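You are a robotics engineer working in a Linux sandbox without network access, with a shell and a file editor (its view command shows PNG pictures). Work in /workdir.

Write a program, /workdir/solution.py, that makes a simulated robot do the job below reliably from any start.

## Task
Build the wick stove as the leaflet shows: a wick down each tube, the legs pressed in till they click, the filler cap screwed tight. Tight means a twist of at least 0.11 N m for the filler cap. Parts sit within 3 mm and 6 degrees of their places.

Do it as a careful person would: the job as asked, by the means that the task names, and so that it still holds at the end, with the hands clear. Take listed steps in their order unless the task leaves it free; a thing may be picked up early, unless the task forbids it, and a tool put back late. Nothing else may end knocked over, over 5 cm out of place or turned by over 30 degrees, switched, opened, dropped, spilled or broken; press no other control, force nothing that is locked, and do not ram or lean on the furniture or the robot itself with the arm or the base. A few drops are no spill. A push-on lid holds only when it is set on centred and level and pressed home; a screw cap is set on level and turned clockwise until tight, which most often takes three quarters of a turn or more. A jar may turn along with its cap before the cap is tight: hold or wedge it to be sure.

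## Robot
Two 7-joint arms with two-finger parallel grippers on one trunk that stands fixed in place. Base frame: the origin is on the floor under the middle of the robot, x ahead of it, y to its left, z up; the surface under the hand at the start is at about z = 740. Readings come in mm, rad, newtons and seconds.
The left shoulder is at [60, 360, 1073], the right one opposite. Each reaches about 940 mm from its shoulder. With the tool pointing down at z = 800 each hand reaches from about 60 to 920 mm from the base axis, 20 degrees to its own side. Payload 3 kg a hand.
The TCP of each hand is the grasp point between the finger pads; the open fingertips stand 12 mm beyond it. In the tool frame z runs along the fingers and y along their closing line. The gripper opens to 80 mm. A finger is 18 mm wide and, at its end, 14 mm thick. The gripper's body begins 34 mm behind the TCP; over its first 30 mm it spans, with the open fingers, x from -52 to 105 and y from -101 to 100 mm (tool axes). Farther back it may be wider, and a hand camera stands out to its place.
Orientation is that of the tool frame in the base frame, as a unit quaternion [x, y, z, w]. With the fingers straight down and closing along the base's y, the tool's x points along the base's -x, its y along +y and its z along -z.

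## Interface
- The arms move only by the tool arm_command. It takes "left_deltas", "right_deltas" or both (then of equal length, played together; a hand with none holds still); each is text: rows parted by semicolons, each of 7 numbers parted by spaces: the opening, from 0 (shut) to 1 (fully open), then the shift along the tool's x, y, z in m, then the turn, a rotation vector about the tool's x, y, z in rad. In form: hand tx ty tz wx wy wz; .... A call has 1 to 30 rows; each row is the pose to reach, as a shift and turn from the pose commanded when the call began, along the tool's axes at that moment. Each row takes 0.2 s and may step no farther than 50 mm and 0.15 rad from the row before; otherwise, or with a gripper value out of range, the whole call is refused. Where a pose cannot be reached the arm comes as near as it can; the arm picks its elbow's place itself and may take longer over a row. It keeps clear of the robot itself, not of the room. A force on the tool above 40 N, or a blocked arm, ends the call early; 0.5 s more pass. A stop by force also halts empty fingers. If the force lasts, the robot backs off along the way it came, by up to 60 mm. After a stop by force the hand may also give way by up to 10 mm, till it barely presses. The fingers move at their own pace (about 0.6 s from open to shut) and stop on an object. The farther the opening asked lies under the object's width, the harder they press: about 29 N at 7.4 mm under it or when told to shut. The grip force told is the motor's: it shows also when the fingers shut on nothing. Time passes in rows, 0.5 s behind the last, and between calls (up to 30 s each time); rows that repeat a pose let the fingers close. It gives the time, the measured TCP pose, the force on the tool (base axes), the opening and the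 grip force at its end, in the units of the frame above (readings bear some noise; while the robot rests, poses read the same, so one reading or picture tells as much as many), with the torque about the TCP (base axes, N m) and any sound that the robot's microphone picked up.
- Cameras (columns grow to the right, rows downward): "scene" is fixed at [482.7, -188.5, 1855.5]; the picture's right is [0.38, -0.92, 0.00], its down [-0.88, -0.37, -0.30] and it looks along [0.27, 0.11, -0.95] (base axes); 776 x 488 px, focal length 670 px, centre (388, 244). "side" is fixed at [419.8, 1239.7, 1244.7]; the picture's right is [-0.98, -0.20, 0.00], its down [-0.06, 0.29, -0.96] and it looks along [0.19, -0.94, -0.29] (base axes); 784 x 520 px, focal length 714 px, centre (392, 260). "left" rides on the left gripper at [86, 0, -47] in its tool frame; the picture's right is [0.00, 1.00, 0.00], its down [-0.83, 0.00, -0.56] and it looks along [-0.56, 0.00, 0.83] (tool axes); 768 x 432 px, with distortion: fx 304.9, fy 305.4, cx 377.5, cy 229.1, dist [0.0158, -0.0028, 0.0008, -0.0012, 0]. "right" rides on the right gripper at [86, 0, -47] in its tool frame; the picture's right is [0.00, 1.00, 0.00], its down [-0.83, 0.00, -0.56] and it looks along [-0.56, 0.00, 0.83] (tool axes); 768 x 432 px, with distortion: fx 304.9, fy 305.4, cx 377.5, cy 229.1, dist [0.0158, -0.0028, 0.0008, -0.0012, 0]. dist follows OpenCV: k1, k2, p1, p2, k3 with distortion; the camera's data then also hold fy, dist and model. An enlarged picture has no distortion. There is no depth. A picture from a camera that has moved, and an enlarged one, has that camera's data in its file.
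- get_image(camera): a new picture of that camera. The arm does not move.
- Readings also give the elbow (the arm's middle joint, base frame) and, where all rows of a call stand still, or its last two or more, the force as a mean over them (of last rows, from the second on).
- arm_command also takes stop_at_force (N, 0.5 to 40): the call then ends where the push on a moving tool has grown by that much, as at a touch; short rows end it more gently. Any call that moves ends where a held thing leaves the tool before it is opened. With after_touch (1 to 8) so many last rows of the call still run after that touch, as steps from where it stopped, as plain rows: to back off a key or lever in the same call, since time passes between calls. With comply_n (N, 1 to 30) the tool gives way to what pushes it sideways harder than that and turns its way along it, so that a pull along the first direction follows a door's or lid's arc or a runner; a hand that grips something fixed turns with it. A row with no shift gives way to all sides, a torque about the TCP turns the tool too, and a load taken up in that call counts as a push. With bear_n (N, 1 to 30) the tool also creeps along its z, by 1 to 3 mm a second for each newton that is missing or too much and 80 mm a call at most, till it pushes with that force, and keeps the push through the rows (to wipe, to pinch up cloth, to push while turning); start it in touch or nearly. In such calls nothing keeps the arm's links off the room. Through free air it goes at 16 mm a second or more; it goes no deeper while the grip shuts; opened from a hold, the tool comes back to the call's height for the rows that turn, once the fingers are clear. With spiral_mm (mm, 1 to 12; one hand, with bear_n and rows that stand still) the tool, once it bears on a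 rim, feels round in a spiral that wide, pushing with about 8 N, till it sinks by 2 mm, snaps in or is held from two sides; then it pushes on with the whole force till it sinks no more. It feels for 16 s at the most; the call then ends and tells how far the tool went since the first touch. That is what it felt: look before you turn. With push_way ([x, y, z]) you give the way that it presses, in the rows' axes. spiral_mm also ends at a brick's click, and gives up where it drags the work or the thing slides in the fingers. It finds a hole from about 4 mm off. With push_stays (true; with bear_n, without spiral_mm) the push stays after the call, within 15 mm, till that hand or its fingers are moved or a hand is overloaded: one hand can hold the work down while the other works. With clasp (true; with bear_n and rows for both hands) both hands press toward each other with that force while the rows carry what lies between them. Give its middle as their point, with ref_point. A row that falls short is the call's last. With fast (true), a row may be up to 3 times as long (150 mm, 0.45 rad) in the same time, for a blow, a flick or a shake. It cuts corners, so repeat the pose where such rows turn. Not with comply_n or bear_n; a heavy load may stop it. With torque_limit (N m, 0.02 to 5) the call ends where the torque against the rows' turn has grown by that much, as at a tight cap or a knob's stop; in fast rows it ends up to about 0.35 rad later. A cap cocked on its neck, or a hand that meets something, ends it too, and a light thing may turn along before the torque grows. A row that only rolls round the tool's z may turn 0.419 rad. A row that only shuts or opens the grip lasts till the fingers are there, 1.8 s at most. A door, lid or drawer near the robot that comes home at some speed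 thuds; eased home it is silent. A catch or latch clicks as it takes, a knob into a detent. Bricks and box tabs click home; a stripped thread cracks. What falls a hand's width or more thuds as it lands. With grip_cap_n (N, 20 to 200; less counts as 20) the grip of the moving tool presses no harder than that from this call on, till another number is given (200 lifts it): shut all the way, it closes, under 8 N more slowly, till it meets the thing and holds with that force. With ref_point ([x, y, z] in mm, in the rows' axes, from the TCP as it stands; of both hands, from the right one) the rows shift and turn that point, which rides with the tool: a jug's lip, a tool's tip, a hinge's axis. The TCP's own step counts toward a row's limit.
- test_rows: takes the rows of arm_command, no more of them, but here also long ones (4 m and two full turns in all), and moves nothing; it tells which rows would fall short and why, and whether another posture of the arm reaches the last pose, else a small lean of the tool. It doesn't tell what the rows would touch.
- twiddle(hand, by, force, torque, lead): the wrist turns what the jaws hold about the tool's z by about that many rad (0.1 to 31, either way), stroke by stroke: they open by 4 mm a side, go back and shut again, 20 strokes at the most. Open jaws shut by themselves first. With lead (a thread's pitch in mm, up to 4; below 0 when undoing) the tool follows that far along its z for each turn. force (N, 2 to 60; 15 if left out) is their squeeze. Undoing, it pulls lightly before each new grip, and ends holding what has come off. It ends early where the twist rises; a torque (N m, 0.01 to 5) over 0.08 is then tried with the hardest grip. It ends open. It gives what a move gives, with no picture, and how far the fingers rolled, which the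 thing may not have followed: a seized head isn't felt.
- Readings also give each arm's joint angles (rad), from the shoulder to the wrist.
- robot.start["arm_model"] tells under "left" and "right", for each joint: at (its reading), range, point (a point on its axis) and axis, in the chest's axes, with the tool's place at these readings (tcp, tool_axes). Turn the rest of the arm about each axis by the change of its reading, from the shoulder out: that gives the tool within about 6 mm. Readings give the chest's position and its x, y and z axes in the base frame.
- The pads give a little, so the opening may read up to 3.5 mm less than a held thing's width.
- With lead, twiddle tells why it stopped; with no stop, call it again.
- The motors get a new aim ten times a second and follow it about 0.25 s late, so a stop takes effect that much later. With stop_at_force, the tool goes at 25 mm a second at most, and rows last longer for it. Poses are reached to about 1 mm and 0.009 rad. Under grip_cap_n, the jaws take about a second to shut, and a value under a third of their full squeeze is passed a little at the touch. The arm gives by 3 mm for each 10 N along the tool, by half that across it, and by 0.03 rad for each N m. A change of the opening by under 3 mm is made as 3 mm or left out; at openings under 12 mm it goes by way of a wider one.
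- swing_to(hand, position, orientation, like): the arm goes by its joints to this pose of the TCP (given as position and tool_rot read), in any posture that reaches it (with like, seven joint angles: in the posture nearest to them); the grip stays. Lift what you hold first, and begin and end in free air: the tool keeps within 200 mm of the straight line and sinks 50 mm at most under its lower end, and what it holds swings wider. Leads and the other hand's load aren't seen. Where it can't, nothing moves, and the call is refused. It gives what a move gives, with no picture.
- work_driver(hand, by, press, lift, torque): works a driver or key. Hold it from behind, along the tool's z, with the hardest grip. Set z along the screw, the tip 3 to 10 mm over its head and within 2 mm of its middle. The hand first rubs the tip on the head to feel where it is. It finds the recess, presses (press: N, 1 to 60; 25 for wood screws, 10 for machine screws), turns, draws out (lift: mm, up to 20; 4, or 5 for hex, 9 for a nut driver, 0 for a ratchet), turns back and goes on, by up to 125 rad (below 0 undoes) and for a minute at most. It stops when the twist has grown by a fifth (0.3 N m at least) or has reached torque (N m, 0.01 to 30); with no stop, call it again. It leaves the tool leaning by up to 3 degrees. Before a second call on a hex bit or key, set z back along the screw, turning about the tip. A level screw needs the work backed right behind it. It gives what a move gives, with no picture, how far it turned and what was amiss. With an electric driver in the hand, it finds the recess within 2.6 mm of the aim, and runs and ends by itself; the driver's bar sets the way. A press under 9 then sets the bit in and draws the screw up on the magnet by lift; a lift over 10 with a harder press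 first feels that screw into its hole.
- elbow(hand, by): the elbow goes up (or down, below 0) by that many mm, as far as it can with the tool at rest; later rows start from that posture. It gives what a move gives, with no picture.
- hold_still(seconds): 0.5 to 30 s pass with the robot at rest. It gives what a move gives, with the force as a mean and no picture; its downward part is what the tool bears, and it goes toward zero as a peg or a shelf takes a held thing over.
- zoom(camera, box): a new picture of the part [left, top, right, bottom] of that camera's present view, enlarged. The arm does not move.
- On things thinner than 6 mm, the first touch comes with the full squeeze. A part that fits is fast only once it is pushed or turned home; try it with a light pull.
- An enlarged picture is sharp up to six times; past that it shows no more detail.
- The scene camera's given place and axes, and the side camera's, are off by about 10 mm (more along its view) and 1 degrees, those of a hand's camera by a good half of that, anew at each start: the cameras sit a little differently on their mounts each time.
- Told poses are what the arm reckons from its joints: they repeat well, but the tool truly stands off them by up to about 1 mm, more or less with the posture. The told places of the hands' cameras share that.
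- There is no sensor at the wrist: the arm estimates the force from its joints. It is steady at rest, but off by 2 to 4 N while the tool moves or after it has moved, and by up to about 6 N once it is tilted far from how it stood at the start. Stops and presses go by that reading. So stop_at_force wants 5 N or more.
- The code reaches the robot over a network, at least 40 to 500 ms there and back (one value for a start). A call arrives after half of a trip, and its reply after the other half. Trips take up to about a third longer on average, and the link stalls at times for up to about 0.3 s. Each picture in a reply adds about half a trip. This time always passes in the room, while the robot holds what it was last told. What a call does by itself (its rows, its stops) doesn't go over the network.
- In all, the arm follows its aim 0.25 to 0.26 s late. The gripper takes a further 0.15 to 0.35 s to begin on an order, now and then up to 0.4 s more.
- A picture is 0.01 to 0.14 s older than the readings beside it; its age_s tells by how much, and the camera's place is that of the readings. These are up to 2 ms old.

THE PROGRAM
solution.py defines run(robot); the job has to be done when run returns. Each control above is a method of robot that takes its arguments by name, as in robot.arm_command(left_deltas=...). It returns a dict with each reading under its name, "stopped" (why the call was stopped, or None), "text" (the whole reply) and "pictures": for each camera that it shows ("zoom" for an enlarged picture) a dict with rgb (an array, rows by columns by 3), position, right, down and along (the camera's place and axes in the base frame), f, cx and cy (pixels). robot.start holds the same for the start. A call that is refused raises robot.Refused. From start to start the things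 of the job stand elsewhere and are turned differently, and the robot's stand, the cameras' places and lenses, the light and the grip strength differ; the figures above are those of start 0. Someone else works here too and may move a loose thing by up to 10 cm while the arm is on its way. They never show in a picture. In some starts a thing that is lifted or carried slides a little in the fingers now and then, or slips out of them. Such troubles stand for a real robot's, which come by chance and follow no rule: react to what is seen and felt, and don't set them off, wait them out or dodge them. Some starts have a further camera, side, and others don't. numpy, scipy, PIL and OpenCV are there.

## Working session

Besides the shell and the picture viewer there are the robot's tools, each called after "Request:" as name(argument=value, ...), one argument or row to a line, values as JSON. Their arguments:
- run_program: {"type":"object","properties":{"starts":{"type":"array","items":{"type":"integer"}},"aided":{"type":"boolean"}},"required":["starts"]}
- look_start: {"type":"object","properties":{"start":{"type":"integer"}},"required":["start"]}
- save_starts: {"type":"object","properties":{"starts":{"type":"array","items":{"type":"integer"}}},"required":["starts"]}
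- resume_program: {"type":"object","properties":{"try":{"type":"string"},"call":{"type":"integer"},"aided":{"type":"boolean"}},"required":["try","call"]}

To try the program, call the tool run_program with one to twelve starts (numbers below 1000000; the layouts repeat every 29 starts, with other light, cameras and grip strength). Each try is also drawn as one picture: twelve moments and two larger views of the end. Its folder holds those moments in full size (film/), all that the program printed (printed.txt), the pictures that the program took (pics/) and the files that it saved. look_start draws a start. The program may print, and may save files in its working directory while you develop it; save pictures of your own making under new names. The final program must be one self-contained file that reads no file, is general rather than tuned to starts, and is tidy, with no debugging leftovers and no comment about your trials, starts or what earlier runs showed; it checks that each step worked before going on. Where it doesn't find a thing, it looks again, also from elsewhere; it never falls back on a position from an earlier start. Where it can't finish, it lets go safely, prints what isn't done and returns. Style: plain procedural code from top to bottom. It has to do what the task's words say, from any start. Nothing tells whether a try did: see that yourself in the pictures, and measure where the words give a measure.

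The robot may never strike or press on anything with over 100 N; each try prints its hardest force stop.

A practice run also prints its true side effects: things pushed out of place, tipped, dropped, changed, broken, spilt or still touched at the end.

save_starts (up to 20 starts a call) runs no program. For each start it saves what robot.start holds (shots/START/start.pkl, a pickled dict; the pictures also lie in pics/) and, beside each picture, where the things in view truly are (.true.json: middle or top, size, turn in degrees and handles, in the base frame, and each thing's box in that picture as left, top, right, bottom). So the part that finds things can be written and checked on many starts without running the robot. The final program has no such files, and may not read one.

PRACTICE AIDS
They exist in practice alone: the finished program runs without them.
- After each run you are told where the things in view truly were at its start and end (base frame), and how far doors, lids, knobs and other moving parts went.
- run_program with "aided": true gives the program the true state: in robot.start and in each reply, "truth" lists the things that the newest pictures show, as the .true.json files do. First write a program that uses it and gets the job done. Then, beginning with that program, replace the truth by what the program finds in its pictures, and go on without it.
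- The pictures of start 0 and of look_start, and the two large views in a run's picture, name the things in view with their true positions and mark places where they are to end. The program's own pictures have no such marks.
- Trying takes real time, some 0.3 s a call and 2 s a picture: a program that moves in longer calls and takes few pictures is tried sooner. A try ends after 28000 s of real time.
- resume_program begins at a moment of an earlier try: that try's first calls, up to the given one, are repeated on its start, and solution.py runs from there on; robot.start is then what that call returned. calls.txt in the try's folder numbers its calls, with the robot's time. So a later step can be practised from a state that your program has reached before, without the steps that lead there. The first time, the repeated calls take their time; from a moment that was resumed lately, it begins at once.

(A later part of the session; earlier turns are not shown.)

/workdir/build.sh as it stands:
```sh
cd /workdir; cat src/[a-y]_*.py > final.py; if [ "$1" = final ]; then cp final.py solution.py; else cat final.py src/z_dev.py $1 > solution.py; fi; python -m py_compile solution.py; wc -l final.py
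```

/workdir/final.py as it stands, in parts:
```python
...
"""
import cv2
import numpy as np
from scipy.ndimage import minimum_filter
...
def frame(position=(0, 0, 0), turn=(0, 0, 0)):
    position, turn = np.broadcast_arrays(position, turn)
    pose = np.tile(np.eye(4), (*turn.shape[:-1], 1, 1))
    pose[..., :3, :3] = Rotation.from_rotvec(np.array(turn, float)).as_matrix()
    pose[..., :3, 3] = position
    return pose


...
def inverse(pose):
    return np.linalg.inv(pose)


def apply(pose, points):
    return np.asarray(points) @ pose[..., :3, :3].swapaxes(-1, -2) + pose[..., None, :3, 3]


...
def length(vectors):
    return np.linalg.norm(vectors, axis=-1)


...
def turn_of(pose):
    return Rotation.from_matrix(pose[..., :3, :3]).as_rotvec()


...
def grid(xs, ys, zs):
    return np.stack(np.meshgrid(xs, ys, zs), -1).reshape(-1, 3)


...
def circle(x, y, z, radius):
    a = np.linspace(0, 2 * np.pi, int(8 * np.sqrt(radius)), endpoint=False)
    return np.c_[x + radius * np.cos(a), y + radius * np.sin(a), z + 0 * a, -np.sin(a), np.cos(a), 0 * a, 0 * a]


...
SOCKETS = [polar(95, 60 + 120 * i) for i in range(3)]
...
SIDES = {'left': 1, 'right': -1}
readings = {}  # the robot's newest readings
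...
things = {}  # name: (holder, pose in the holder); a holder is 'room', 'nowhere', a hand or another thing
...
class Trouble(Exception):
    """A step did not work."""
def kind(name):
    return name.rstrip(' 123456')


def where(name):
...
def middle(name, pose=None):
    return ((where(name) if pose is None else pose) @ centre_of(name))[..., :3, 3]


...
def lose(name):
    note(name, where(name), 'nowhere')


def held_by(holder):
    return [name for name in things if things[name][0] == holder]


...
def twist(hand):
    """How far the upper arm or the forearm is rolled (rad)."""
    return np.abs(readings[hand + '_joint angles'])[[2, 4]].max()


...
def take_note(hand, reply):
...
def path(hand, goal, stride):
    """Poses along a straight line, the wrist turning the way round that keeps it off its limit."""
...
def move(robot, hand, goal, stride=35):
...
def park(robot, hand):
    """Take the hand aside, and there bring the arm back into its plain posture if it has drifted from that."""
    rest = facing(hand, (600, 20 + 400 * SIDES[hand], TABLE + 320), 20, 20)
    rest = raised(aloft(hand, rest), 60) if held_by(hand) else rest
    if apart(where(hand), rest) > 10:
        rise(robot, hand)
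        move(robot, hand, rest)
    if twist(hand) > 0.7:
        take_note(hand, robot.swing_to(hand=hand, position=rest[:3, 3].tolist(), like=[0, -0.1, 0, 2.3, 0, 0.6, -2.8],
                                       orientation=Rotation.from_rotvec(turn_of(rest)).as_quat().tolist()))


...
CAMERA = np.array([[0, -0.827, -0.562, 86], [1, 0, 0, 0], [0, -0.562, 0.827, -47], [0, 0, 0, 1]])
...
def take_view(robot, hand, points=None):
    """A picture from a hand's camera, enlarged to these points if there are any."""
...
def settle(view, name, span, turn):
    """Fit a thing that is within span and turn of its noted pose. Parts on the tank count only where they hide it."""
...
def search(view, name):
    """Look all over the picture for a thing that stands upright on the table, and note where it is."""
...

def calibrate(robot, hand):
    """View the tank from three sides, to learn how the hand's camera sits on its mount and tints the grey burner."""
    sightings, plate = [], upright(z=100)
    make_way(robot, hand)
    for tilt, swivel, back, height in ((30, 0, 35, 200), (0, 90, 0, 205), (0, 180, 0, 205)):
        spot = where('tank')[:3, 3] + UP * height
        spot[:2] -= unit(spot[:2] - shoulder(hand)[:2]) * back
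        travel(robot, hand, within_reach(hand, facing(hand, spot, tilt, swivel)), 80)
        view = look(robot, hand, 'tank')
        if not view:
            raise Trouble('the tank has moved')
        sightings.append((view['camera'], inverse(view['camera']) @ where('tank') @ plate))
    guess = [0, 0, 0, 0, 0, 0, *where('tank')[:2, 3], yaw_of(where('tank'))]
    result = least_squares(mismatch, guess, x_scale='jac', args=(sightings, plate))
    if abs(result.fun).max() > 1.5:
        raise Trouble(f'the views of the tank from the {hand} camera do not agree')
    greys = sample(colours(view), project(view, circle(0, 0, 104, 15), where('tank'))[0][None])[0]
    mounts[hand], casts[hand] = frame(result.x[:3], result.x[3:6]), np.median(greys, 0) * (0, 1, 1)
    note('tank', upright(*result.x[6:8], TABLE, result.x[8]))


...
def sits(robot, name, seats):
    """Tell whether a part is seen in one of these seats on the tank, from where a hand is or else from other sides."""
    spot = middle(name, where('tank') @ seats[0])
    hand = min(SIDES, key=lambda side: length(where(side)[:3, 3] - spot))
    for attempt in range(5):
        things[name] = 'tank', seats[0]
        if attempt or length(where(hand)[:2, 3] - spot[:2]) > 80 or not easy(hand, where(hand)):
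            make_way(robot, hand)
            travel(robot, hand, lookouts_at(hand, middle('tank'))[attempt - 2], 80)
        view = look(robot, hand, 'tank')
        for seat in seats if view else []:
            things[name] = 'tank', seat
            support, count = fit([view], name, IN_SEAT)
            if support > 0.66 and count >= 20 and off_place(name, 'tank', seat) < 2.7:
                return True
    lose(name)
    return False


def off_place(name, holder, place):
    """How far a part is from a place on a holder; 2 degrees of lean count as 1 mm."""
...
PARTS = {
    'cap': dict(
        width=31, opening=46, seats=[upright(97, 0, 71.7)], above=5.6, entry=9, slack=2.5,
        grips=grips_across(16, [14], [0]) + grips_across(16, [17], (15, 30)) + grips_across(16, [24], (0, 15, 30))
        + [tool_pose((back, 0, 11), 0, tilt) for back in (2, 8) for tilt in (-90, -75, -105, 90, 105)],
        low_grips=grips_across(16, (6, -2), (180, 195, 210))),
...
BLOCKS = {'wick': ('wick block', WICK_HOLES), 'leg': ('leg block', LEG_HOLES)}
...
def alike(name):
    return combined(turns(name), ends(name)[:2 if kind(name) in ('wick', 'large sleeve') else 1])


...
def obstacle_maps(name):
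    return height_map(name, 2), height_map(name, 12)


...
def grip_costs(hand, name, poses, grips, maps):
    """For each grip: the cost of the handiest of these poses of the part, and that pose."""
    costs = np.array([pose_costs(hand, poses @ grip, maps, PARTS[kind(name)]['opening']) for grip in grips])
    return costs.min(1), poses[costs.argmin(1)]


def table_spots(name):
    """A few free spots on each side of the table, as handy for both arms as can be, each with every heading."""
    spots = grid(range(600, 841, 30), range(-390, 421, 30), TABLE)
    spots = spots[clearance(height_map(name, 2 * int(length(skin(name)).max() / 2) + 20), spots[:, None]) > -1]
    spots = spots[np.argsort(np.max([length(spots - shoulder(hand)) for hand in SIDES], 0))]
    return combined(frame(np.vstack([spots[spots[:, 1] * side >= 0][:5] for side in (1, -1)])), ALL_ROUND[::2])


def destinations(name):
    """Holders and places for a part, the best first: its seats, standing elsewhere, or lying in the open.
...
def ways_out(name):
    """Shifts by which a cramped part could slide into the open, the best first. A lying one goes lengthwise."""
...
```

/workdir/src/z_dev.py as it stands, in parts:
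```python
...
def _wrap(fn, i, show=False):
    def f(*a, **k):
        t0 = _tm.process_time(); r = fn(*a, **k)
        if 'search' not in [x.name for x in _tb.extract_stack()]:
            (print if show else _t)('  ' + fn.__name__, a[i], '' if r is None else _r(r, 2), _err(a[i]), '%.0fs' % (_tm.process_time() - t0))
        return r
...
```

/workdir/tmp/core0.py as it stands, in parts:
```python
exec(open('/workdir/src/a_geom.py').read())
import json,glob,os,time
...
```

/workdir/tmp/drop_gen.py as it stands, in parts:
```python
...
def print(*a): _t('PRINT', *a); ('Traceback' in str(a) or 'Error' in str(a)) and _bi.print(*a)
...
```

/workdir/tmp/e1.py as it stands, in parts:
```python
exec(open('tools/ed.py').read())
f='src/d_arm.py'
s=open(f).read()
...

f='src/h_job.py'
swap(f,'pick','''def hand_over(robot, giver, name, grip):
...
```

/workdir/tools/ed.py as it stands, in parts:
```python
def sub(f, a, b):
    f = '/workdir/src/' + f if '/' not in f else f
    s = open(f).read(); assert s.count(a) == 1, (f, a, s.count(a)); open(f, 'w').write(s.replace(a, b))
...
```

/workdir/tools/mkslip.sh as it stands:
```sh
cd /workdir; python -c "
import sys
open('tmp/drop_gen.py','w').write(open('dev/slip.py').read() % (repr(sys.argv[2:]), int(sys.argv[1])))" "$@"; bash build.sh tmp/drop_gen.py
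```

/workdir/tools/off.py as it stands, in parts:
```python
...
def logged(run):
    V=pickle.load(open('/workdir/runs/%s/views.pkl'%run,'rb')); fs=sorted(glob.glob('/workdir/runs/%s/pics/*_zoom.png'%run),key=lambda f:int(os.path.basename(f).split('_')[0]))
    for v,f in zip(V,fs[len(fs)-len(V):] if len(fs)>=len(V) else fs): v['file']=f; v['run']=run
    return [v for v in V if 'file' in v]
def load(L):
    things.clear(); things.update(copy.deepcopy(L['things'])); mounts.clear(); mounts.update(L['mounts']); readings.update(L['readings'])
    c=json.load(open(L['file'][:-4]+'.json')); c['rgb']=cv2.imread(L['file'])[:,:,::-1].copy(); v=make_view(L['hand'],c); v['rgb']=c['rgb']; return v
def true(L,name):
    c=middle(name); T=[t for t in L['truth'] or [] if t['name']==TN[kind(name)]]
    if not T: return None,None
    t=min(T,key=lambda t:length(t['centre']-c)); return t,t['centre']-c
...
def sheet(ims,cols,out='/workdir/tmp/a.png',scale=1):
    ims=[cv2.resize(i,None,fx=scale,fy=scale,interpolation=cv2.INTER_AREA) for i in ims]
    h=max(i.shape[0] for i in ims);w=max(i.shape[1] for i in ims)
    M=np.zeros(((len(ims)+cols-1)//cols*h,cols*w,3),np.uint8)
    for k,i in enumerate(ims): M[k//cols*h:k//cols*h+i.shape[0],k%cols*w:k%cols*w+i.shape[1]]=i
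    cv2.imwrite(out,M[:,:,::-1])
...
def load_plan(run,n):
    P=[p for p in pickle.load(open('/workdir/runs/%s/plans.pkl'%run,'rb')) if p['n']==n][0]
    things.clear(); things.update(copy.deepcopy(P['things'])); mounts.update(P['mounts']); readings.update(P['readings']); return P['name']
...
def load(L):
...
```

View /workdir/tmp/a.png

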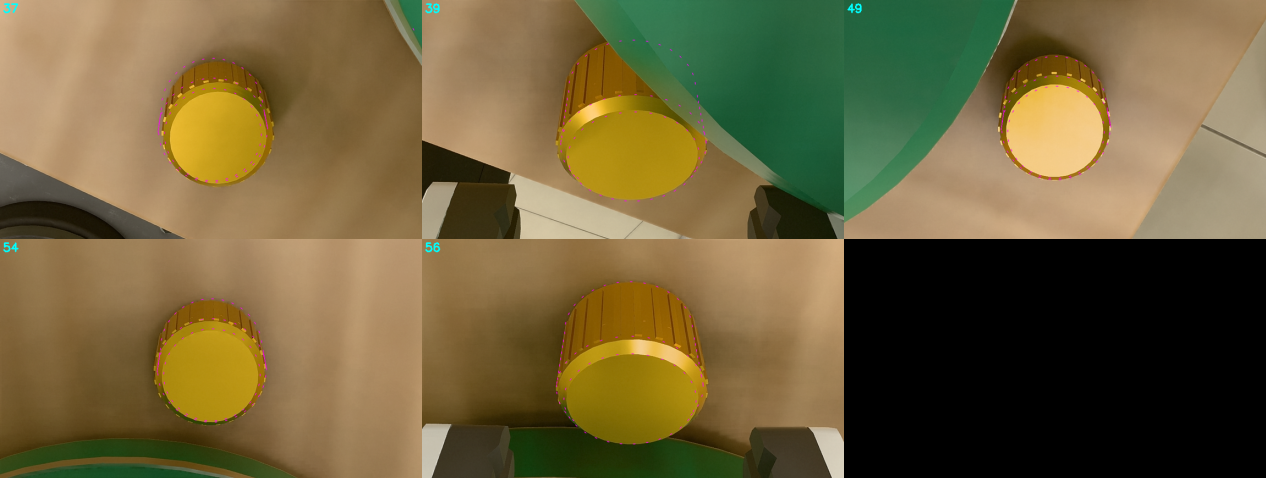

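```bash
cd /workdir && ls runs/035_start33/pics | head -8; cat > tmp/v.py <<'E'
exec(open('tools/off.py').read())
V=[v for v in logged('035_start33') if v['n'] in (39,49)]
for L in V:
    v=load(L); T=where('right'); print(L['n'],'neck',apply(inverse(T)@where('tank'),[(97,0,85)]+[(x,y,70) for x,y in SOCKETS]).round().tolist())
ims=[]
for d in ('start0','runs/035_start33'):
  for cam in ('scene','side'):
    f=d+'/pics/000_%s'%cam
    if not os.path.exists(f+'.png'): continue
    c=json.load(open(f+'.json')); im=cv2.imread(f+'.png')[:,:,::-1]
    C=frame(c['position'],turn_of(np.c_[c['right'],c['down'],c['along']]))
    for h in SIDES:
        k=json.load(open(d+'/pics/000_%s.json'%h)); T=frame(k['position'],turn_of(np.c_[k['right'],k['down'],k['along']]))@inverse(CAMERA)
        P=apply(inverse(C)@T,np.vstack([[(30,0,-50)],grid((107,),(-45,45),(-78,-44)),grid((22,),(-101,101),(-34,))])); p=P[:,:2]/P[:,2:]*c['f']+(c['cx'],c['cy'])
        s=cv2.resize(cv2.getRectSubPix(im,(220,200),tuple(map(float,p[0]))),None,fx=2,fy=2,interpolation=cv2.INTER_CUBIC)
        for q in p[1:]: cv2.circle(s,tuple(np.round((q-p[0])*2+(220,200)).astype(int).tolist()),3,(255,0,255),-1)
        ims.append(s)
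sheet(ims,3)
E
python tmp/v.py
```

```text
000_left.json
000_left.png
000_right.json
000_right.png
000_scene.json
000_scene.png
000_side.json
000_side.png
39 neck [[48.0, 230.0, -40.0], [144.0, 231.0, -25.0], [148.0, 66.0, -25.0], [4.0, 145.0, -24.0]]
49 neck [[225.0, -73.0, 89.0], [215.0, -168.0, 104.0], [51.0, -154.0, 104.0], [146.0, -19.0, 104.0]]
```

View /workdir/tmp/a.png

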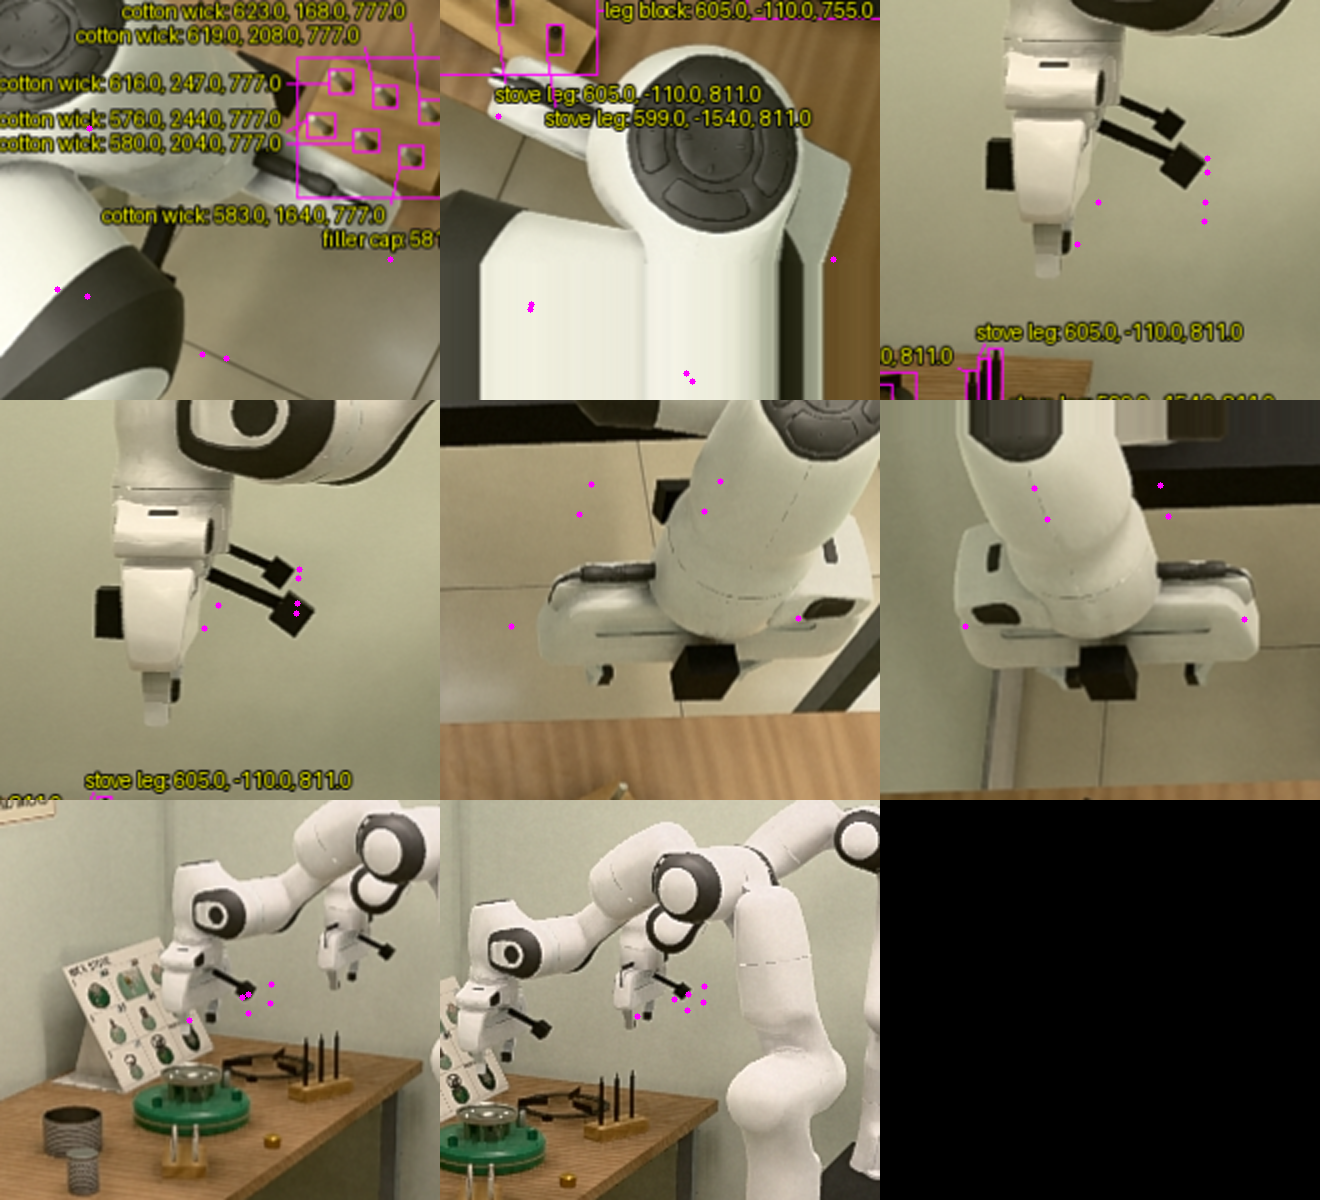

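```bash
cd /workdir && cat > tmp/v.py <<'E'
exec(open('tools/off.py').read())
import collections
for run in sorted(os.path.basename(r) for p in ('026','027','029','030','032','034','035') for r in glob.glob('runs/%s_*'%p) if os.path.isdir(r)):
    try: V=pickle.load(open('runs/%s/views.pkl'%run,'rb'))
    except Exception: continue
    off={}
    for L in V:
        things.clear(); things.update(L['things']); readings.update(L['readings'])
        if len(L['mounts'])<2: continue
        for n in held_by('room'):
            if kind(n) in BLOCKS: continue
            t,e=true(L,n)
            if t and length(e)>20: off.setdefault(n,[]).append((L['n'],int(length(e))))
    if off: print(run,{k:(v[0][0],v[-1][0],v[0][1]) for k,v in off.items()})
E
python tmp/v.py
```

```text
027_start92 {'tank': (44, 44, 68)}
027_start93 {'tank': (119, 119, 117), 'leg block': (119, 370, 58)}
029_start93 {'large sleeve': (335, 335, 81)}
030_start126 {'cap': (48, 48, 74)}
032_start117 {'large sleeve': (280, 280, 84)}
032_start120 {'ring': (372, 372, 84)}
032_start122 {'small sleeve': (257, 257, 50)}
034_start45 {'tank': (36, 36, 55)}
035_start33 {'tank': (39, 109, 56)}
035_start44 {'ring': (635, 635, 64)}
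035_start47 {'tank': (44, 44, 92)}
035_start50 {'tank': (62, 103, 71)}
```

```bash
cd /workdir && cat > tmp/e.py <<'E'
exec(open('tools/ed.py').read())
sub('src/f_look.py', '''def calibrate(robot, hand):''','''def check_neighbours(robot, hand, name):
    """Make sure that the things around one, as far as they are in sight, have not been moved."""
    view = take_view(robot, hand)
    for other in held_by('room'):
        if other != name and length(middle(other) - middle(name)) < 280:
            before = things[other]
            support, count = settle(view, other, 3, 0)
            things[other] = before
            if support < 0.3 and count >= 30:
                lose(other)
                raise Trouble(f'the {other} is not where it was')


def calibrate(robot, hand):''')
sub('src/h_job.py','''        return False
    move(robot, hand, back @ where(name) @ grip, 15)
''','''        return False
    check_neighbours(robot, hand, stand)
    move(robot, hand, back @ where(name) @ grip, 15)
''')
sub('src/d_arm.py','''    if twist(hand) > 0.7:
        take_note(hand, robot.swing_to(hand=hand, position=rest[:3, 3].tolist(), like=[0, -0.1, 0, 2.3, 0, 0.6, -2.8],
                                       orientation=Rotation.from_rotvec(turn_of(rest)).as_quat().tolist()))
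''','''    pose = dict(position=rest[:3, 3].tolist(), orientation=Rotation.from_rotvec(turn_of(rest)).as_quat().tolist())
    for _ in range(4):
        if twist(hand) > 0.7:
            with suppress(robot.Refused):
                take_note(hand, robot.swing_to(hand=hand, like=[0, -0.1, 0, 2.3, 0, 0.6, -2.8], **pose))
''')
sub('src/a_geom.py','import cv2\n','from contextlib import suppress\n\nimport cv2\n')
sub('src/z_dev.py',"(print if show else _t)('  ' + fn.__name__,","(print if show else _t)('  ' + fn.__name__ + ('NB' if _tb.extract_stack()[-2].name == 'check_neighbours' else ''),")
E
python tmp/e.py; bash tools/mkslip.sh 11 cap "wick 1" "leg 1" "leg 2" "leg 3" && awk 'length>120' final.py
```

```text
1522 final.py
```

Request:
run_program(
  starts=[33,50,31,35,36,39,41,42],
  aided=true,
)

```text
start 33: the program ran to its end; ended at 1131 s after 568 calls; force stops 0; side effects: none; picture: runs/036_start33/film.png
truly, at the start (base frame, mm): stove tank middle [795.0, -43.0, 792.0], turned -18.0 degrees; cotton wick middle [632.0, 245.0, 777.0], turned -63.0 degrees; cotton wick middle [668.0, 264.0, 777.0], turned -63.0 degrees; cotton wick middle [651.0, 210.0, 777.0], turned -63.0 degrees; cotton wick middle [686.0, 228.0, 777.0], turned -63.0 degrees; cotton wick middle [669.0, 174.0, 777.0], turned -63.0 degrees; cotton wick middle [705.0, 193.0, 777.0], turned -63.0 degrees; small burner sleeve middle [771.0, 405.0, 776.0], turned 21.0 degrees; large burner sleeve middle [910.0, 224.0, 775.0], turned -103.0 degrees; pan ring middle [817.0, -448.0, 755.0], turned 3.0 degrees; filler cap middle [576.0, 36.0, 751.0], turned 41.0 degrees; stove leg middle [648.0, -281.0, 811.0], turned -113.0 degrees; stove leg middle [630.0, -322.0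, 811.0], turned -113.0 degrees; stove leg middle [612.0, -364.0, 811.0], turned -113.0 degrees; leg block middle [630.0, -322.0, 755.0], turned -113.0 degrees; wick block middle [668.0, 219.0, 753.0], turned -63.0 degrees
truly, at the end (base frame, mm): stove tank middle [737.0, -43.0, 792.0], turned 0.0 degrees; cotton wick middle [716.0, -8.0, 821.0], turned -165.0 degrees; cotton wick middle [757.0, -8.0, 821.0], turned -63.0 degrees; cotton wick middle [695.0, -44.0, 821.0], turned -62.0 degrees; cotton wick middle [716.0, -79.0, 821.0], turned -63.0 degrees; cotton wick middle [778.0, -44.0, 821.0], turned -60.0 degrees; cotton wick middle [757.0, -79.0, 821.0], turned -60.0 degrees; small burner sleeve middle [737.0, -43.0, 871.0], turned 24.0 degrees; large burner sleeve middle [737.0, -44.0, 870.0], turned -107.0 degrees; pan ring middle [737.0, -42.0, 924.0], turned -1.0 degrees; filler cap middle [736.0, -140.0, 823.0], turned -60.0 degrees; stove leg middle [737.0, 52.0, 856.0], turned -114.0 degrees; stove leg middle [819.0, -91.0, 856.0], turned -109.0 degrees; stove leg middle [654.0, -90.0, 856.0], turned 9.0 degrees; leg block middle [630.0, -322.0, 755.0], turned -113.0 degrees; wick block middle [668.0, 220.0, 753.0], turned -63.0 degrees

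 #47 cap k6  ok
 #202 wick 1 k4 633,248,778/8 ok ok ok ok ok ok ok ok
 #386 leg 1 k0 613,-364,811/0 ok
 #442 leg 2 k0 630,-323,811/0 ok
 #497 leg 3 k1 647,-281,811/0 ok ok

start 50: the program ran to its end; ended at 1117 s after 580 calls; force stops 0; side effects: none; picture: runs/036_start50/film.png
truly, at the start (base frame, mm): stove tank middle [754.0, 29.0, 792.0], turned 92.0 degrees; cotton wick middle [676.0, 280.0, 777.0], turned -95.0 degrees; cotton wick middle [715.0, 276.0, 777.0], turned -95.0 degrees; cotton wick middle [672.0, 240.0, 777.0], turned -95.0 degrees; cotton wick middle [712.0, 237.0, 777.0], turned -95.0 degrees; cotton wick middle [668.0, 200.0, 777.0], turned -95.0 degrees; cotton wick middle [708.0, 197.0, 777.0], turned -95.0 degrees; small burner sleeve middle [928.0, 392.0, 776.0], turned 109.0 degrees; large burner sleeve middle [658.0, 407.0, 775.0], turned -45.0 degrees; pan ring middle [834.0, -254.0, 755.0], turned -25.0 degrees; filler cap middle [600.0, -125.0, 751.0], turned -175.0 degrees; stove leg middle [646.0, -204.0, 811.0], turned -96.0 degrees; stove leg middle [641.0, -248.0, 811.0], turned -96.0 degrees; stove leg middle [636.0, -293.0, 811.0], turned -96.0 degrees; leg block middle [641.0, -248.0, 755.0], turned -96.0 degrees; wick block middle [692.0, 238.0, 753.0], turned -95.0 degrees
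truly, at the end (base frame, mm): stove tank middle [727.0, 6.0, 792.0], turned 6.0 degrees; cotton wick middle [710.0, -31.0, 821.0], turned -95.0 degrees; cotton wick middle [768.0, 10.0, 821.0], turned -94.0 degrees; cotton wick middle [687.0, 2.0, 821.0], turned -97.0 degrees; cotton wick middle [703.0, 38.0, 821.0], turned -92.0 degrees; cotton wick middle [744.0, 43.0, 821.0], turned -93.0 degrees; cotton wick middle [701.0, 165.0, 762.0], turned 27.0 degrees; small burner sleeve middle [728.0, 5.0, 871.0], turned 106.0 degrees; large burner sleeve middle [727.0, 6.0, 870.0], turned -44.0 degrees; pan ring middle [834.0, -254.0, 755.0], turned -25.0 degrees; filler cap middle [737.0, -91.0, 823.0], turned 121.0 degrees; stove leg middle [614.0, -290.0, 775.0], turned 172.0 degrees; stove leg middle [814.0, -33.0, 856.0], turned 164.0 degrees; stove leg middle [650.0, -50.0, 856.0], turned 7.0 degrees; leg block middle [641.0, -248.0, 755.0], turned -96.0 degrees; wick block middle [692.0, 239.0, 753.0], turned -95.0 degrees

 #68 cap k0 600,-125,751/0 ok
 #200 wick 1 k6 701,165,763/130 X X X X X X X X X X GIVE UP ok ok ok ok ok ok ok
 #396 leg 1 k0 636,-293,811/0 ok
 #453 leg 2 k1 641,-248,812/0 ok
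 #509 leg 3 k5 614,-290,775/90 X X X X X X X X X X GIVE UP found

start 31: the program ran to its end; ended at 970 s after 456 calls; force stops 0; side effects: none; picture: runs/036_start31/film.png
truly, at the start (base frame, mm): stove tank middle [821.0, -12.0, 792.0], turned -98.0 degrees; cotton wick middle [575.0, 209.0, 777.0], turned -93.0 degrees; cotton wick middle [615.0, 207.0, 777.0], turned -93.0 degrees; cotton wick middle [573.0, 169.0, 777.0], turned -93.0 degrees; cotton wick middle [613.0, 167.0, 777.0], turned -93.0 degrees; cotton wick middle [571.0, 129.0, 777.0], turned -93.0 degrees; cotton wick middle [611.0, 127.0, 777.0], turned -93.0 degrees; small burner sleeve middle [700.0, 451.0, 776.0], turned -32.0 degrees; large burner sleeve middle [830.0, 232.0, 775.0], turned -124.0 degrees; pan ring middle [811.0, -387.0, 755.0], turned 147.0 degrees; filler cap middle [591.0, -392.0, 751.0], turned 2.0 degrees; stove leg middle [618.0, -178.0, 811.0], turned -94.0 degrees; stove leg middle [615.0, -223.0, 811.0], turned -94.0 degrees; stove leg middle [613.0, -268.0, 811.0], turned -94.0 degrees; wick block middle [593.0, 168.0, 753.0], turned -93.0 degrees; leg block middle [615.0, -223.0, 755.0], turned -94.0 degrees
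truly, at the end (base frame, mm): stove tank middle [731.0, -43.0, 792.0], turned -103.0 degrees; cotton wick middle [760.0, -71.0, 821.0], turned -91.0 degrees; cotton wick middle [770.0, -31.0, 821.0], turned -90.0 degrees; cotton wick middle [721.0, -83.0, 821.0], turned -170.0 degrees; cotton wick middle [691.0, -54.0, 821.0], turned -99.0 degrees; cotton wick middle [701.0, -14.0, 821.0], turned -91.0 degrees; cotton wick middle [740.0, -3.0, 821.0], turned -98.0 degrees; small burner sleeve middle [731.0, -42.0, 871.0], turned -31.0 degrees; large burner sleeve middle [731.0, -43.0, 870.0], turned -148.0 degrees; pan ring middle [729.0, -45.0, 924.0], turned 137.0 degrees; filler cap middle [580.0, -373.0, 756.0], turned 29.0 degrees; stove leg middle [823.0, -64.0, 856.0], turned -92.0 degrees; stove leg middle [665.0, -112.0, 856.0], turned 7.0 degrees; stove leg middle [703.0, 49.0, 856.0], turned -94.0 degrees; leg block middle [615.0, -223.0, 755.0], turned -94.0 degrees; wick block middle [593.0, 168.0, 753.0], turned -93.0 degrees

 #60 cap k4 580,-373,756/90 X X X X X X X X X X GIVE UP
 #91 wick 1 k2 611,128,777/0 ok ok ok ok ok ok ok ok
 #275 leg 1 k0 613,-268,811/0 ok
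 #333 leg 2 k3 616,-222,811/0 ok
 #386 leg 3 k0 618,-178,811/0 ok ok

start 35: the program ran to its end; ended at 1131 s after 578 calls; force stops 0; side effects: none; picture: runs/036_start35/film.png
truly, at the start (base frame, mm): stove tank middle [779.0, 65.0, 792.0], turned -92.0 degrees; cotton wick middle [574.0, 328.0, 777.0], turned -93.0 degrees; cotton wick middle [614.0, 325.0, 777.0], turned -93.0 degrees; cotton wick middle [571.0, 288.0, 777.0], turned -93.0 degrees; cotton wick middle [611.0, 285.0, 777.0], turned -93.0 degrees; cotton wick middle [569.0, 248.0, 777.0], turned -93.0 degrees; cotton wick middle [609.0, 245.0, 777.0], turned -93.0 degrees; small burner sleeve middle [898.0, 300.0, 776.0], turned 144.0 degrees; large burner sleeve middle [771.0, 416.0, 775.0], turned -8.0 degrees; pan ring middle [808.0, -213.0, 755.0], turned 5.0 degrees; filler cap middle [547.0, -161.0, 751.0], turned 5.0 degrees; stove leg middle [612.0, -136.0, 811.0], turned -88.0 degrees; stove leg middle [613.0, -181.0, 811.0], turned -88.0 degrees; stove leg middle [615.0, -226.0, 811.0], turned -88.0 degrees; leg block middle [613.0, -181.0, 755.0], turned -88.0 degrees; wick block middle [591.0, 287.0, 753.0], turned -93.0 degrees
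truly, at the end (base frame, mm): stove tank middle [708.0, 25.0, 792.0], turned -109.0 degrees; cotton wick middle [749.0, 33.0, 821.0], turned -89.0 degrees; cotton wick middle [695.0, -14.0, 821.0], turned -89.0 degrees; cotton wick middle [668.0, 17.0, 821.0], turned -87.0 degrees; cotton wick middle [735.0, -6.0, 821.0], turned -94.0 degrees; cotton wick middle [682.0, 56.0, 821.0], turned -87.0 degrees; cotton wick middle [722.0, 64.0, 821.0], turned 138.0 degrees; small burner sleeve middle [709.0, 25.0, 871.0], turned 146.0 degrees; large burner sleeve middle [708.0, 25.0, 870.0], turned -10.0 degrees; pan ring middle [709.0, 27.0, 924.0], turned 11.0 degrees; filler cap middle [617.0, 57.0, 823.0], turned 49.0 degrees; stove leg middle [636.0, -37.0, 856.0], turned -21.0 degrees; stove leg middle [798.0, -6.0, 856.0], turned -38.0 degrees; stove leg middle [691.0, 119.0, 856.0], turned -95.0 degrees; wick block middle [591.0, 287.0, 753.0], turned -93.0 degrees; leg block middle [613.0, -182.0, 755.0], turned -88.0 degrees

 #60 cap k7 568,-157,758/121 ok
 #216 wick 1 k7 610,245,778/0 ok ok ok ok ok ok ok ok
 #402 leg 1 k8 612,-136,812/0 ok
 #454 leg 2 k2 613,-181,812/0 ok
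 #510 leg 3 k9 615,-226,811/0 ok ok

start 36: the program ran to its end; ended at 1532 s after 649 calls; force stops 0; side effects: none; picture: runs/036_start36/film.png
truly, at the start (base frame, mm): stove tank middle [824.0, 74.0, 792.0], turned -97.0 degrees; cotton wick middle [646.0, 381.0, 777.0], turned -95.0 degrees; cotton wick middle [686.0, 378.0, 777.0], turned -95.0 degrees; cotton wick middle [642.0, 341.0, 777.0], turned -95.0 degrees; cotton wick middle [682.0, 338.0, 777.0], turned -95.0 degrees; cotton wick middle [639.0, 301.0, 777.0], turned -95.0 degrees; cotton wick middle [679.0, 298.0, 777.0], turned -95.0 degrees; small burner sleeve middle [766.0, 355.0, 776.0], turned 164.0 degrees; large burner sleeve middle [911.0, 340.0, 775.0], turned -120.0 degrees; pan ring middle [815.0, -239.0, 755.0], turned 64.0 degrees; filler cap middle [621.0, 138.0, 751.0], turned 159.0 degrees; stove leg middle [617.0, -16.0, 811.0], turned -91.0 degrees; stove leg middle [616.0, -61.0, 811.0], turned -91.0 degrees; stove leg middle [615.0, -106.0, 811.0], turned -91.0 degrees; leg block middle [616.0, -61.0, 755.0], turned -91.0 degrees
truly, at the end (base frame, mm): stove tank middle [793.0, 16.0, 792.0], turned -143.0 degrees; cotton wick middle [830.0, 0.0, 822.0], turned -107.0 degrees; cotton wick middle [798.0, -25.0, 821.0], turned -105.0 degrees; cotton wick middle [761.0, -9.0, 821.0], turned -100.0 degrees; cotton wick middle [826.0, 41.0, 822.0], turned -103.0 degrees; cotton wick middle [755.0, 32.0, 821.0], turned -100.0 degrees; cotton wick middle [787.0, 56.0, 821.0], turned -104.0 degrees; small burner sleeve middle [793.0, 17.0, 871.0], turned 158.0 degrees; large burner sleeve middle [793.0, 17.0, 870.0], turned -139.0 degrees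; pan ring middle [815.0, -239.0, 755.0], turned 64.0 degrees; filler cap middle [734.0, 93.0, 823.0], turned 68.0 degrees; stove leg middle [675.0, 84.0, 746.0], turned -26.0 degrees; stove leg middle [830.0, 104.0, 856.0], turned 48.0 degrees; stove leg middle [698.0, 4.0, 856.0], turned -91.0 degrees; wick block middle [662.0, 339.0, 753.0], turned -95.0 degrees; leg block middle [616.0, -61.0, 755.0], turned -91.0 degrees

 #63 cap k1 662,107,751/180 ok
 #183 wick 1 k0 679,298,778/0 ok ok ok ok ok ok ok ok
 #369 leg 1 k4 615,-105,812/0 ok
 #424 leg 2 k9 592,26,768/114 X X X X X X X X X X GIVE UP (#497 fingers did not get hold of the leg 3)
 #532 leg 3 k7 675,84,746/90 595,29,767/114 (#577 leg 2 is not where it was) d ok found

start 39: the program ran to its end; ended at 1004 s after 575 calls; force stops 0; side effects: none; picture: runs/036_start39/film.png
truly, at the start (base frame, mm): stove tank middle [771.0, 2.0, 792.0], turned -79.0 degrees; cotton wick middle [701.0, 284.0, 777.0], turned -93.0 degrees; cotton wick middle [740.0, 282.0, 777.0], turned -93.0 degrees; cotton wick middle [699.0, 244.0, 777.0], turned -93.0 degrees; cotton wick middle [738.0, 242.0, 777.0], turned -93.0 degrees; cotton wick middle [697.0, 204.0, 777.0], turned -93.0 degrees; cotton wick middle [737.0, 202.0, 777.0], turned -93.0 degrees; small burner sleeve middle [656.0, 371.0, 776.0], turned -80.0 degrees; large burner sleeve middle [917.0, 240.0, 775.0], turned 99.0 degrees; pan ring middle [877.0, -316.0, 755.0], turned 89.0 degrees; filler cap middle [683.0, -252.0, 751.0], turned -81.0 degrees; stove leg middle [604.0, -198.0, 811.0], turned -90.0 degrees; stove leg middle [604.0, -243.0, 811.0], turned -90.0 degrees; stove leg middle [604.0, -288.0, 811.0], turned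 -90.0 degrees; wick block middle [719.0, 243.0, 753.0], turned -93.0 degrees; leg block middle [604.0, -243.0, 755.0], turned -90.0 degrees
truly, at the end (base frame, mm): stove tank middle [701.0, -28.0, 792.0], turned -83.0 degrees; cotton wick middle [738.0, -44.0, 821.0], turned -96.0 degrees; cotton wick middle [705.0, -70.0, 821.0], turned -94.0 degrees; cotton wick middle [696.0, 13.0, 821.0], turned -88.0 degrees; cotton wick middle [668.0, -53.0, 821.0], turned -91.0 degrees; cotton wick middle [662.0, -12.0, 821.0], turned -88.0 degrees; cotton wick middle [734.0, -3.0, 821.0], turned -98.0 degrees; small burner sleeve middle [701.0, -29.0, 871.0], turned -76.0 degrees; large burner sleeve middle [701.0, -30.0, 870.0], turned 58.0 degrees; pan ring middle [701.0, -31.0, 924.0], turned 157.0 degrees; filler cap middle [604.0, -39.0, 823.0], turned 92.0 degrees; stove leg middle [644.0, 48.0, 856.0], turned -92.0 degrees; stove leg middle [663.0, -116.0, 856.0], turned -1.0 degrees; stove leg middle [795.0, -17.0, 856.0], turned -95.0 degrees; leg block middle [604.0, -243.0, 755.0], turned -90.0 degrees; wick block middle [717.0, 244.0, 753.0], turned -93.0 degrees

 #50 cap k2 732,-268,751/180 ok
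 #204 wick 1 k7 735,202,778/0 ok ok ok ok ok ok ok ok
 #395 leg 1 k0 604,-198,812/0 ok
 #450 leg 2 k9 604,-243,812/0 ok
 #505 leg 3 k9 604,-288,812/0 ok ok

start 41: the program ran to its end; ended at 963 s after 567 calls; force stops 0; side effects: none; picture: runs/036_start41/film.png
truly, at the start (base frame, mm): stove tank middle [701.0, 100.0, 792.0], turned 180.0 degrees; cotton wick middle [654.0, 390.0, 777.0], turned -83.0 degrees; cotton wick middle [694.0, 395.0, 777.0], turned -83.0 degrees; cotton wick middle [659.0, 350.0, 777.0], turned -83.0 degrees; cotton wick middle [699.0, 355.0, 777.0], turned -83.0 degrees; cotton wick middle [663.0, 311.0, 777.0], turned -83.0 degrees; cotton wick middle [703.0, 315.0, 777.0], turned -83.0 degrees; small burner sleeve middle [733.0, 467.0, 776.0], turned 84.0 degrees; large burner sleeve middle [896.0, 334.0, 775.0], turned -82.0 degrees; pan ring middle [804.0, -222.0, 755.0], turned -61.0 degrees; filler cap middle [581.0, 322.0, 751.0], turned -103.0 degrees; stove leg middle [593.0, -118.0, 811.0], turned -95.0 degrees; stove leg middle [589.0, -162.0, 811.0], turned -95.0 degrees; stove leg middle [585.0, -207.0, 811.0], turned -95.0 degrees; leg block middle [589.0, -162.0, 755.0], turned -95.0 degrees; wick block middle [679.0, 353.0, 753.0], turned -83.0 degrees
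truly, at the end (base frame, mm): stove tank middle [688.0, 61.0, 792.0], turned 133.0 degrees; cotton wick middle [701.0, 101.0, 821.0], turned -88.0 degrees; cotton wick middle [660.0, 92.0, 821.0], turned -86.0 degrees; cotton wick middle [716.0, 31.0, 821.0], turned -88.0 degrees; cotton wick middle [649.0, 53.0, 821.0], turned -86.0 degrees; cotton wick middle [676.0, 23.0, 821.0], turned -85.0 degrees; cotton wick middle [729.0, 70.0, 821.0], turned -85.0 degrees; small burner sleeve middle [689.0, 62.0, 871.0], turned 84.0 degrees; large burner sleeve middle [688.0, 62.0, 870.0], turned -81.0 degrees; pan ring middle [688.0, 64.0, 924.0], turned 13.0 degrees; filler cap middle [760.0, 127.0, 823.0], turned 122.0 degrees; stove leg middle [667.0, 154.0, 856.0], turned -98.0 degrees; stove leg middle [779.0, 33.0, 856.0], turned -127.0 degrees; stove leg middle [618.0, -3.0, 856.0], turned 21.0 degrees; wick block middle [679.0, 353.0, 753.0], turned -83.0 degrees; leg block middle [589.0, -162.0, 755.0], turned -95.0 degrees

 #52 cap k6 583,324,751/0 ok
 #205 wick 1 k0 654,389,778/0 ok ok ok ok ok ok ok ok
 #389 leg 1 k0 585,-208,811/0 ok
 #445 leg 2 k0 588,-162,811/0 ok
 #500 leg 3 k4 593,-118,812/0 ok ok

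start 42: the program ran to its end; ended at 1456 s after 691 calls; force stops 0; side effects: none; picture: runs/036_start42/film.png
truly, at the start (base frame, mm): stove tank middle [802.0, -90.0, 792.0], turned -105.0 degrees; cotton wick middle [621.0, 207.0, 777.0], turned -90.0 degrees; cotton wick middle [661.0, 207.0, 777.0], turned -90.0 degrees; cotton wick middle [621.0, 167.0, 777.0], turned -90.0 degrees; cotton wick middle [661.0, 167.0, 777.0], turned -90.0 degrees; cotton wick middle [622.0, 127.0, 777.0], turned -90.0 degrees; cotton wick middle [662.0, 127.0, 777.0], turned -90.0 degrees; small burner sleeve middle [749.0, 195.0, 776.0], turned 9.0 degrees; large burner sleeve middle [907.0, 161.0, 775.0], turned -151.0 degrees; pan ring middle [813.0, -437.0, 755.0], turned -143.0 degrees; filler cap middle [608.0, -59.0, 751.0], turned -39.0 degrees; stove leg middle [602.0, -231.0, 811.0], turned -85.0 degrees; stove leg middle [606.0, -276.0, 811.0], turned -85.0 degrees; stove leg middle [609.0, -321.0, 811.0], turned -85.0 degrees; wick block middle [641.0, 167.0, 753.0], turned -90.0 degrees; leg block middle [606.0, -276.0, 755.0], turned -85.0 degrees
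truly, at the end (base frame, mm): stove tank middle [731.0, -32.0, 792.0], turned -128.0 degrees; cotton wick middle [772.0, -38.0, 821.0], turned -90.0 degrees; cotton wick middle [746.0, -70.0, 821.0], turned -86.0 degrees; cotton wick middle [706.0, -64.0, 821.0], turned -86.0 degrees; cotton wick middle [716.0, 6.0, 821.0], turned -90.0 degrees; cotton wick middle [690.0, -26.0, 821.0], turned -87.0 degrees; cotton wick middle [756.0, 1.0, 821.0], turned 143.0 degrees; small burner sleeve middle [731.0, -32.0, 871.0], turned 5.0 degrees; large burner sleeve middle [732.0, -31.0, 870.0], turned 165.0 degrees; pan ring middle [733.0, -33.0, 924.0], turned -128.0 degrees; filler cap middle [655.0, 28.0, 822.0], turned 144.0 degrees; stove leg middle [806.0, -90.0, 856.0], turned -91.0 degrees; stove leg middle [643.0, -67.0, 856.0], turned -141.0 degrees; stove leg middle [744.0, 63.0, 856.0], turned -49.0 degrees; leg block middle [605.0, -275.0, 755.0], turned -85.0 degrees; wick block middle [642.0, 167.0, 753.0], turned -90.0 degrees
 (#54 cap slipped out of the right hand)
 #88 cap k5 620,-44,756/90 d r ok
 #324 wick 1 k3 660,145,788/39 ok ok ok ok ok ok ok ok
 #513 leg 1 k5 602,-231,812/0 ok
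 #567 leg 2 k6 605,-275,811/0 ok
 #622 leg 3 k7 609,-320,811/0 ok ok
```

```bash
cd /workdir && grep -h settleNB runs/036_*/trace.txt | python -c "
import sys,re,numpy as np
R=[(m[1],float(m[2]),float(m[3]),l) for l in sys.stdin for m in [re.search(r'NB (.*?) \[(.*?), (.*?)\]',l)]]
R=[r for r in R if r[2]>=30]; print(len(R))
for r in sorted(R,key=lambda r:r[1])[:7]: print(r[3].strip()[:140])
"; cat > tmp/v.py <<'E'
exec(open('tools/off.py').read())
ims=[]
for run,n in (('036_start50',200),('036_start50',509),('036_start31',60),('036_start36',424)):
    P=[p for p in pickle.load(open('/workdir/runs/%s/plans.pkl'%run,'rb')) if p['n']>n][0]
    V=[v for v in logged(run) if v['n']>n and 'views_of' in v['stack']]
    ims.append(load(V[2])['rgb'])
    name=load_plan(run,P['n']); print(run,name,middle(name),where(name)[:3,2])
    part, maps = PARTS[kind(name)], obstacle_maps(name)
    grips=part['grips']+part['low_grips']
    f=lambda c:np.nonzero(c<np.inf)[0].tolist()
    for hand in SIDES:
        print('  ',hand,'take',f(grip_costs(hand, name, where(name) @ alike(name), grips, maps)[0]),[(holder,f(grip_costs(hand, name, where(holder) @ places, grips, maps)[0])) for holder,places in destinations(name)])
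    print('   ways',len(ways_out(name)), ways_out(name)[:2].round().tolist(), 'spots',np.unique(table_spots(name)[:,:2,3],axis=0).astype(int).tolist())
sheet(ims,2,scale=.7)
E
python tmp/v.py
```

```text
250
577 1368.7   settleNB leg 2 [0.3, 74.0] at [594.0, 18.0, 769.0] tilt 114 true-est [0.6, 11.2, -1.9] tilt 114 0s
325  692.6   settleNB cap [0.62, 53.0] at [576.0, -372.0, 756.0] tilt 90 true-est [4.0, -0.7, 0.1] tilt 90 0s
492 1169.2   settleNB leg 2 [0.62, 55.0] at [592.0, 27.0, 769.0] tilt 114 true-est [0.1, -1.1, -0.9] tilt 114 0s
267  564.4   settleNB cap [0.65, 78.0] at [580.0, -374.0, 756.0] tilt 90 true-est [-0.2, 0.6, 0.1] tilt 90 0s
111  277.8   settleNB cap [0.67, 39.0] at [620.0, -44.0, 756.0] tilt 90 true-est [0.0, -0.4, 0.1] tilt 90 0s
86  207.9   settleNB tank [0.68, 601.0] at [707.0, 25.0, 792.0] tilt 0 true-est [1.4, 0.1, -0.0] tilt 0 0s
359  772.0   settleNB cap [0.69, 49.0] at [575.0, -373.0, 756.0] tilt 90 true-est [4.6, -0.1, 0.1] tilt 90 0s
036_start50 wick 1 [933.85 416.57 735.89] [-0.03  0.03  1.  ]
   left take [] [('tank', [0, 1, 2, 3, 11]), ('wick block', [0, 1, 2, 3, 11]), ('room', [4, 6, 8, 9])]
   right take [] [('tank', [0, 1, 2, 3, 11]), ('wick block', [2, 11]), ('room', [4, 6, 8, 9])]
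   ways 48 [[-118.0, -24.0, 0.0], [-90.0, -79.0, 0.0]] spots [[600, -390], [600, -120], [600, 120], [600, 150], [600, 270], [600, 300], [630, -390], [660, -390], [720, -360], [780, 180]]
036_start50 leg 3 [ 615.74 -290.76  775.78] [-0.14 -0.99 -0.01]
   left take [] [('tank', [0, 1, 2]), ('leg block', []), ('room', [3, 4, 6, 7, 9, 10, 14, 15])]
   right take [3, 4, 6, 7, 8] [('tank', [0, 1, 2]), ('leg block', [0, 1, 2]), ('room', [])]
   ways 0 [] spots [[600, 390], [600, 420], [630, 390], [660, 390], [840, 180]]
036_start31 cap [ 578.9  -373.26  755.94] [-0.49  0.87  0.  ]
   left take [] [('tank', [0, 1, 2, 3, 4, 5]), ('room', [0, 1, 3, 4]), ('room', [8, 9, 10, 13, 18, 21])]
   right take [6, 7, 9, 11, 12] [('tank', [0, 1, 2, 3, 4, 5]), ('room', [0, 1, 3, 4]), ('room', [8, 10, 13])]
   ways 0 [] spots [[600, 60], [600, 270], [690, -270], [690, -240], [690, -210], [690, 120], [690, 150], [720, -240], [720, -210], [720, 120]]
036_start36 leg 2 [592.35  25.   768.88] [-0.32  0.85 -0.41]
   left take [] [('tank', [0, 1, 2]), ('leg block', [0, 1, 2]), ('room', [3, 4, 6, 7, 9, 10, 14, 15])]
   right take [] [('tank', [0, 2]), ('leg block', [0, 1, 2]), ('room', [3, 4, 6, 7, 9, 10, 14, 15])]
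   ways 24 [[-19.0, 88.0, 0.0], [-23.0, 103.0, 0.0]] spots [[600, -330], [600, -300], [600, -270], [600, -240], [600, 120], [600, 150], [600, 180], [630, -300], [630, 180], [780, 240]]
```

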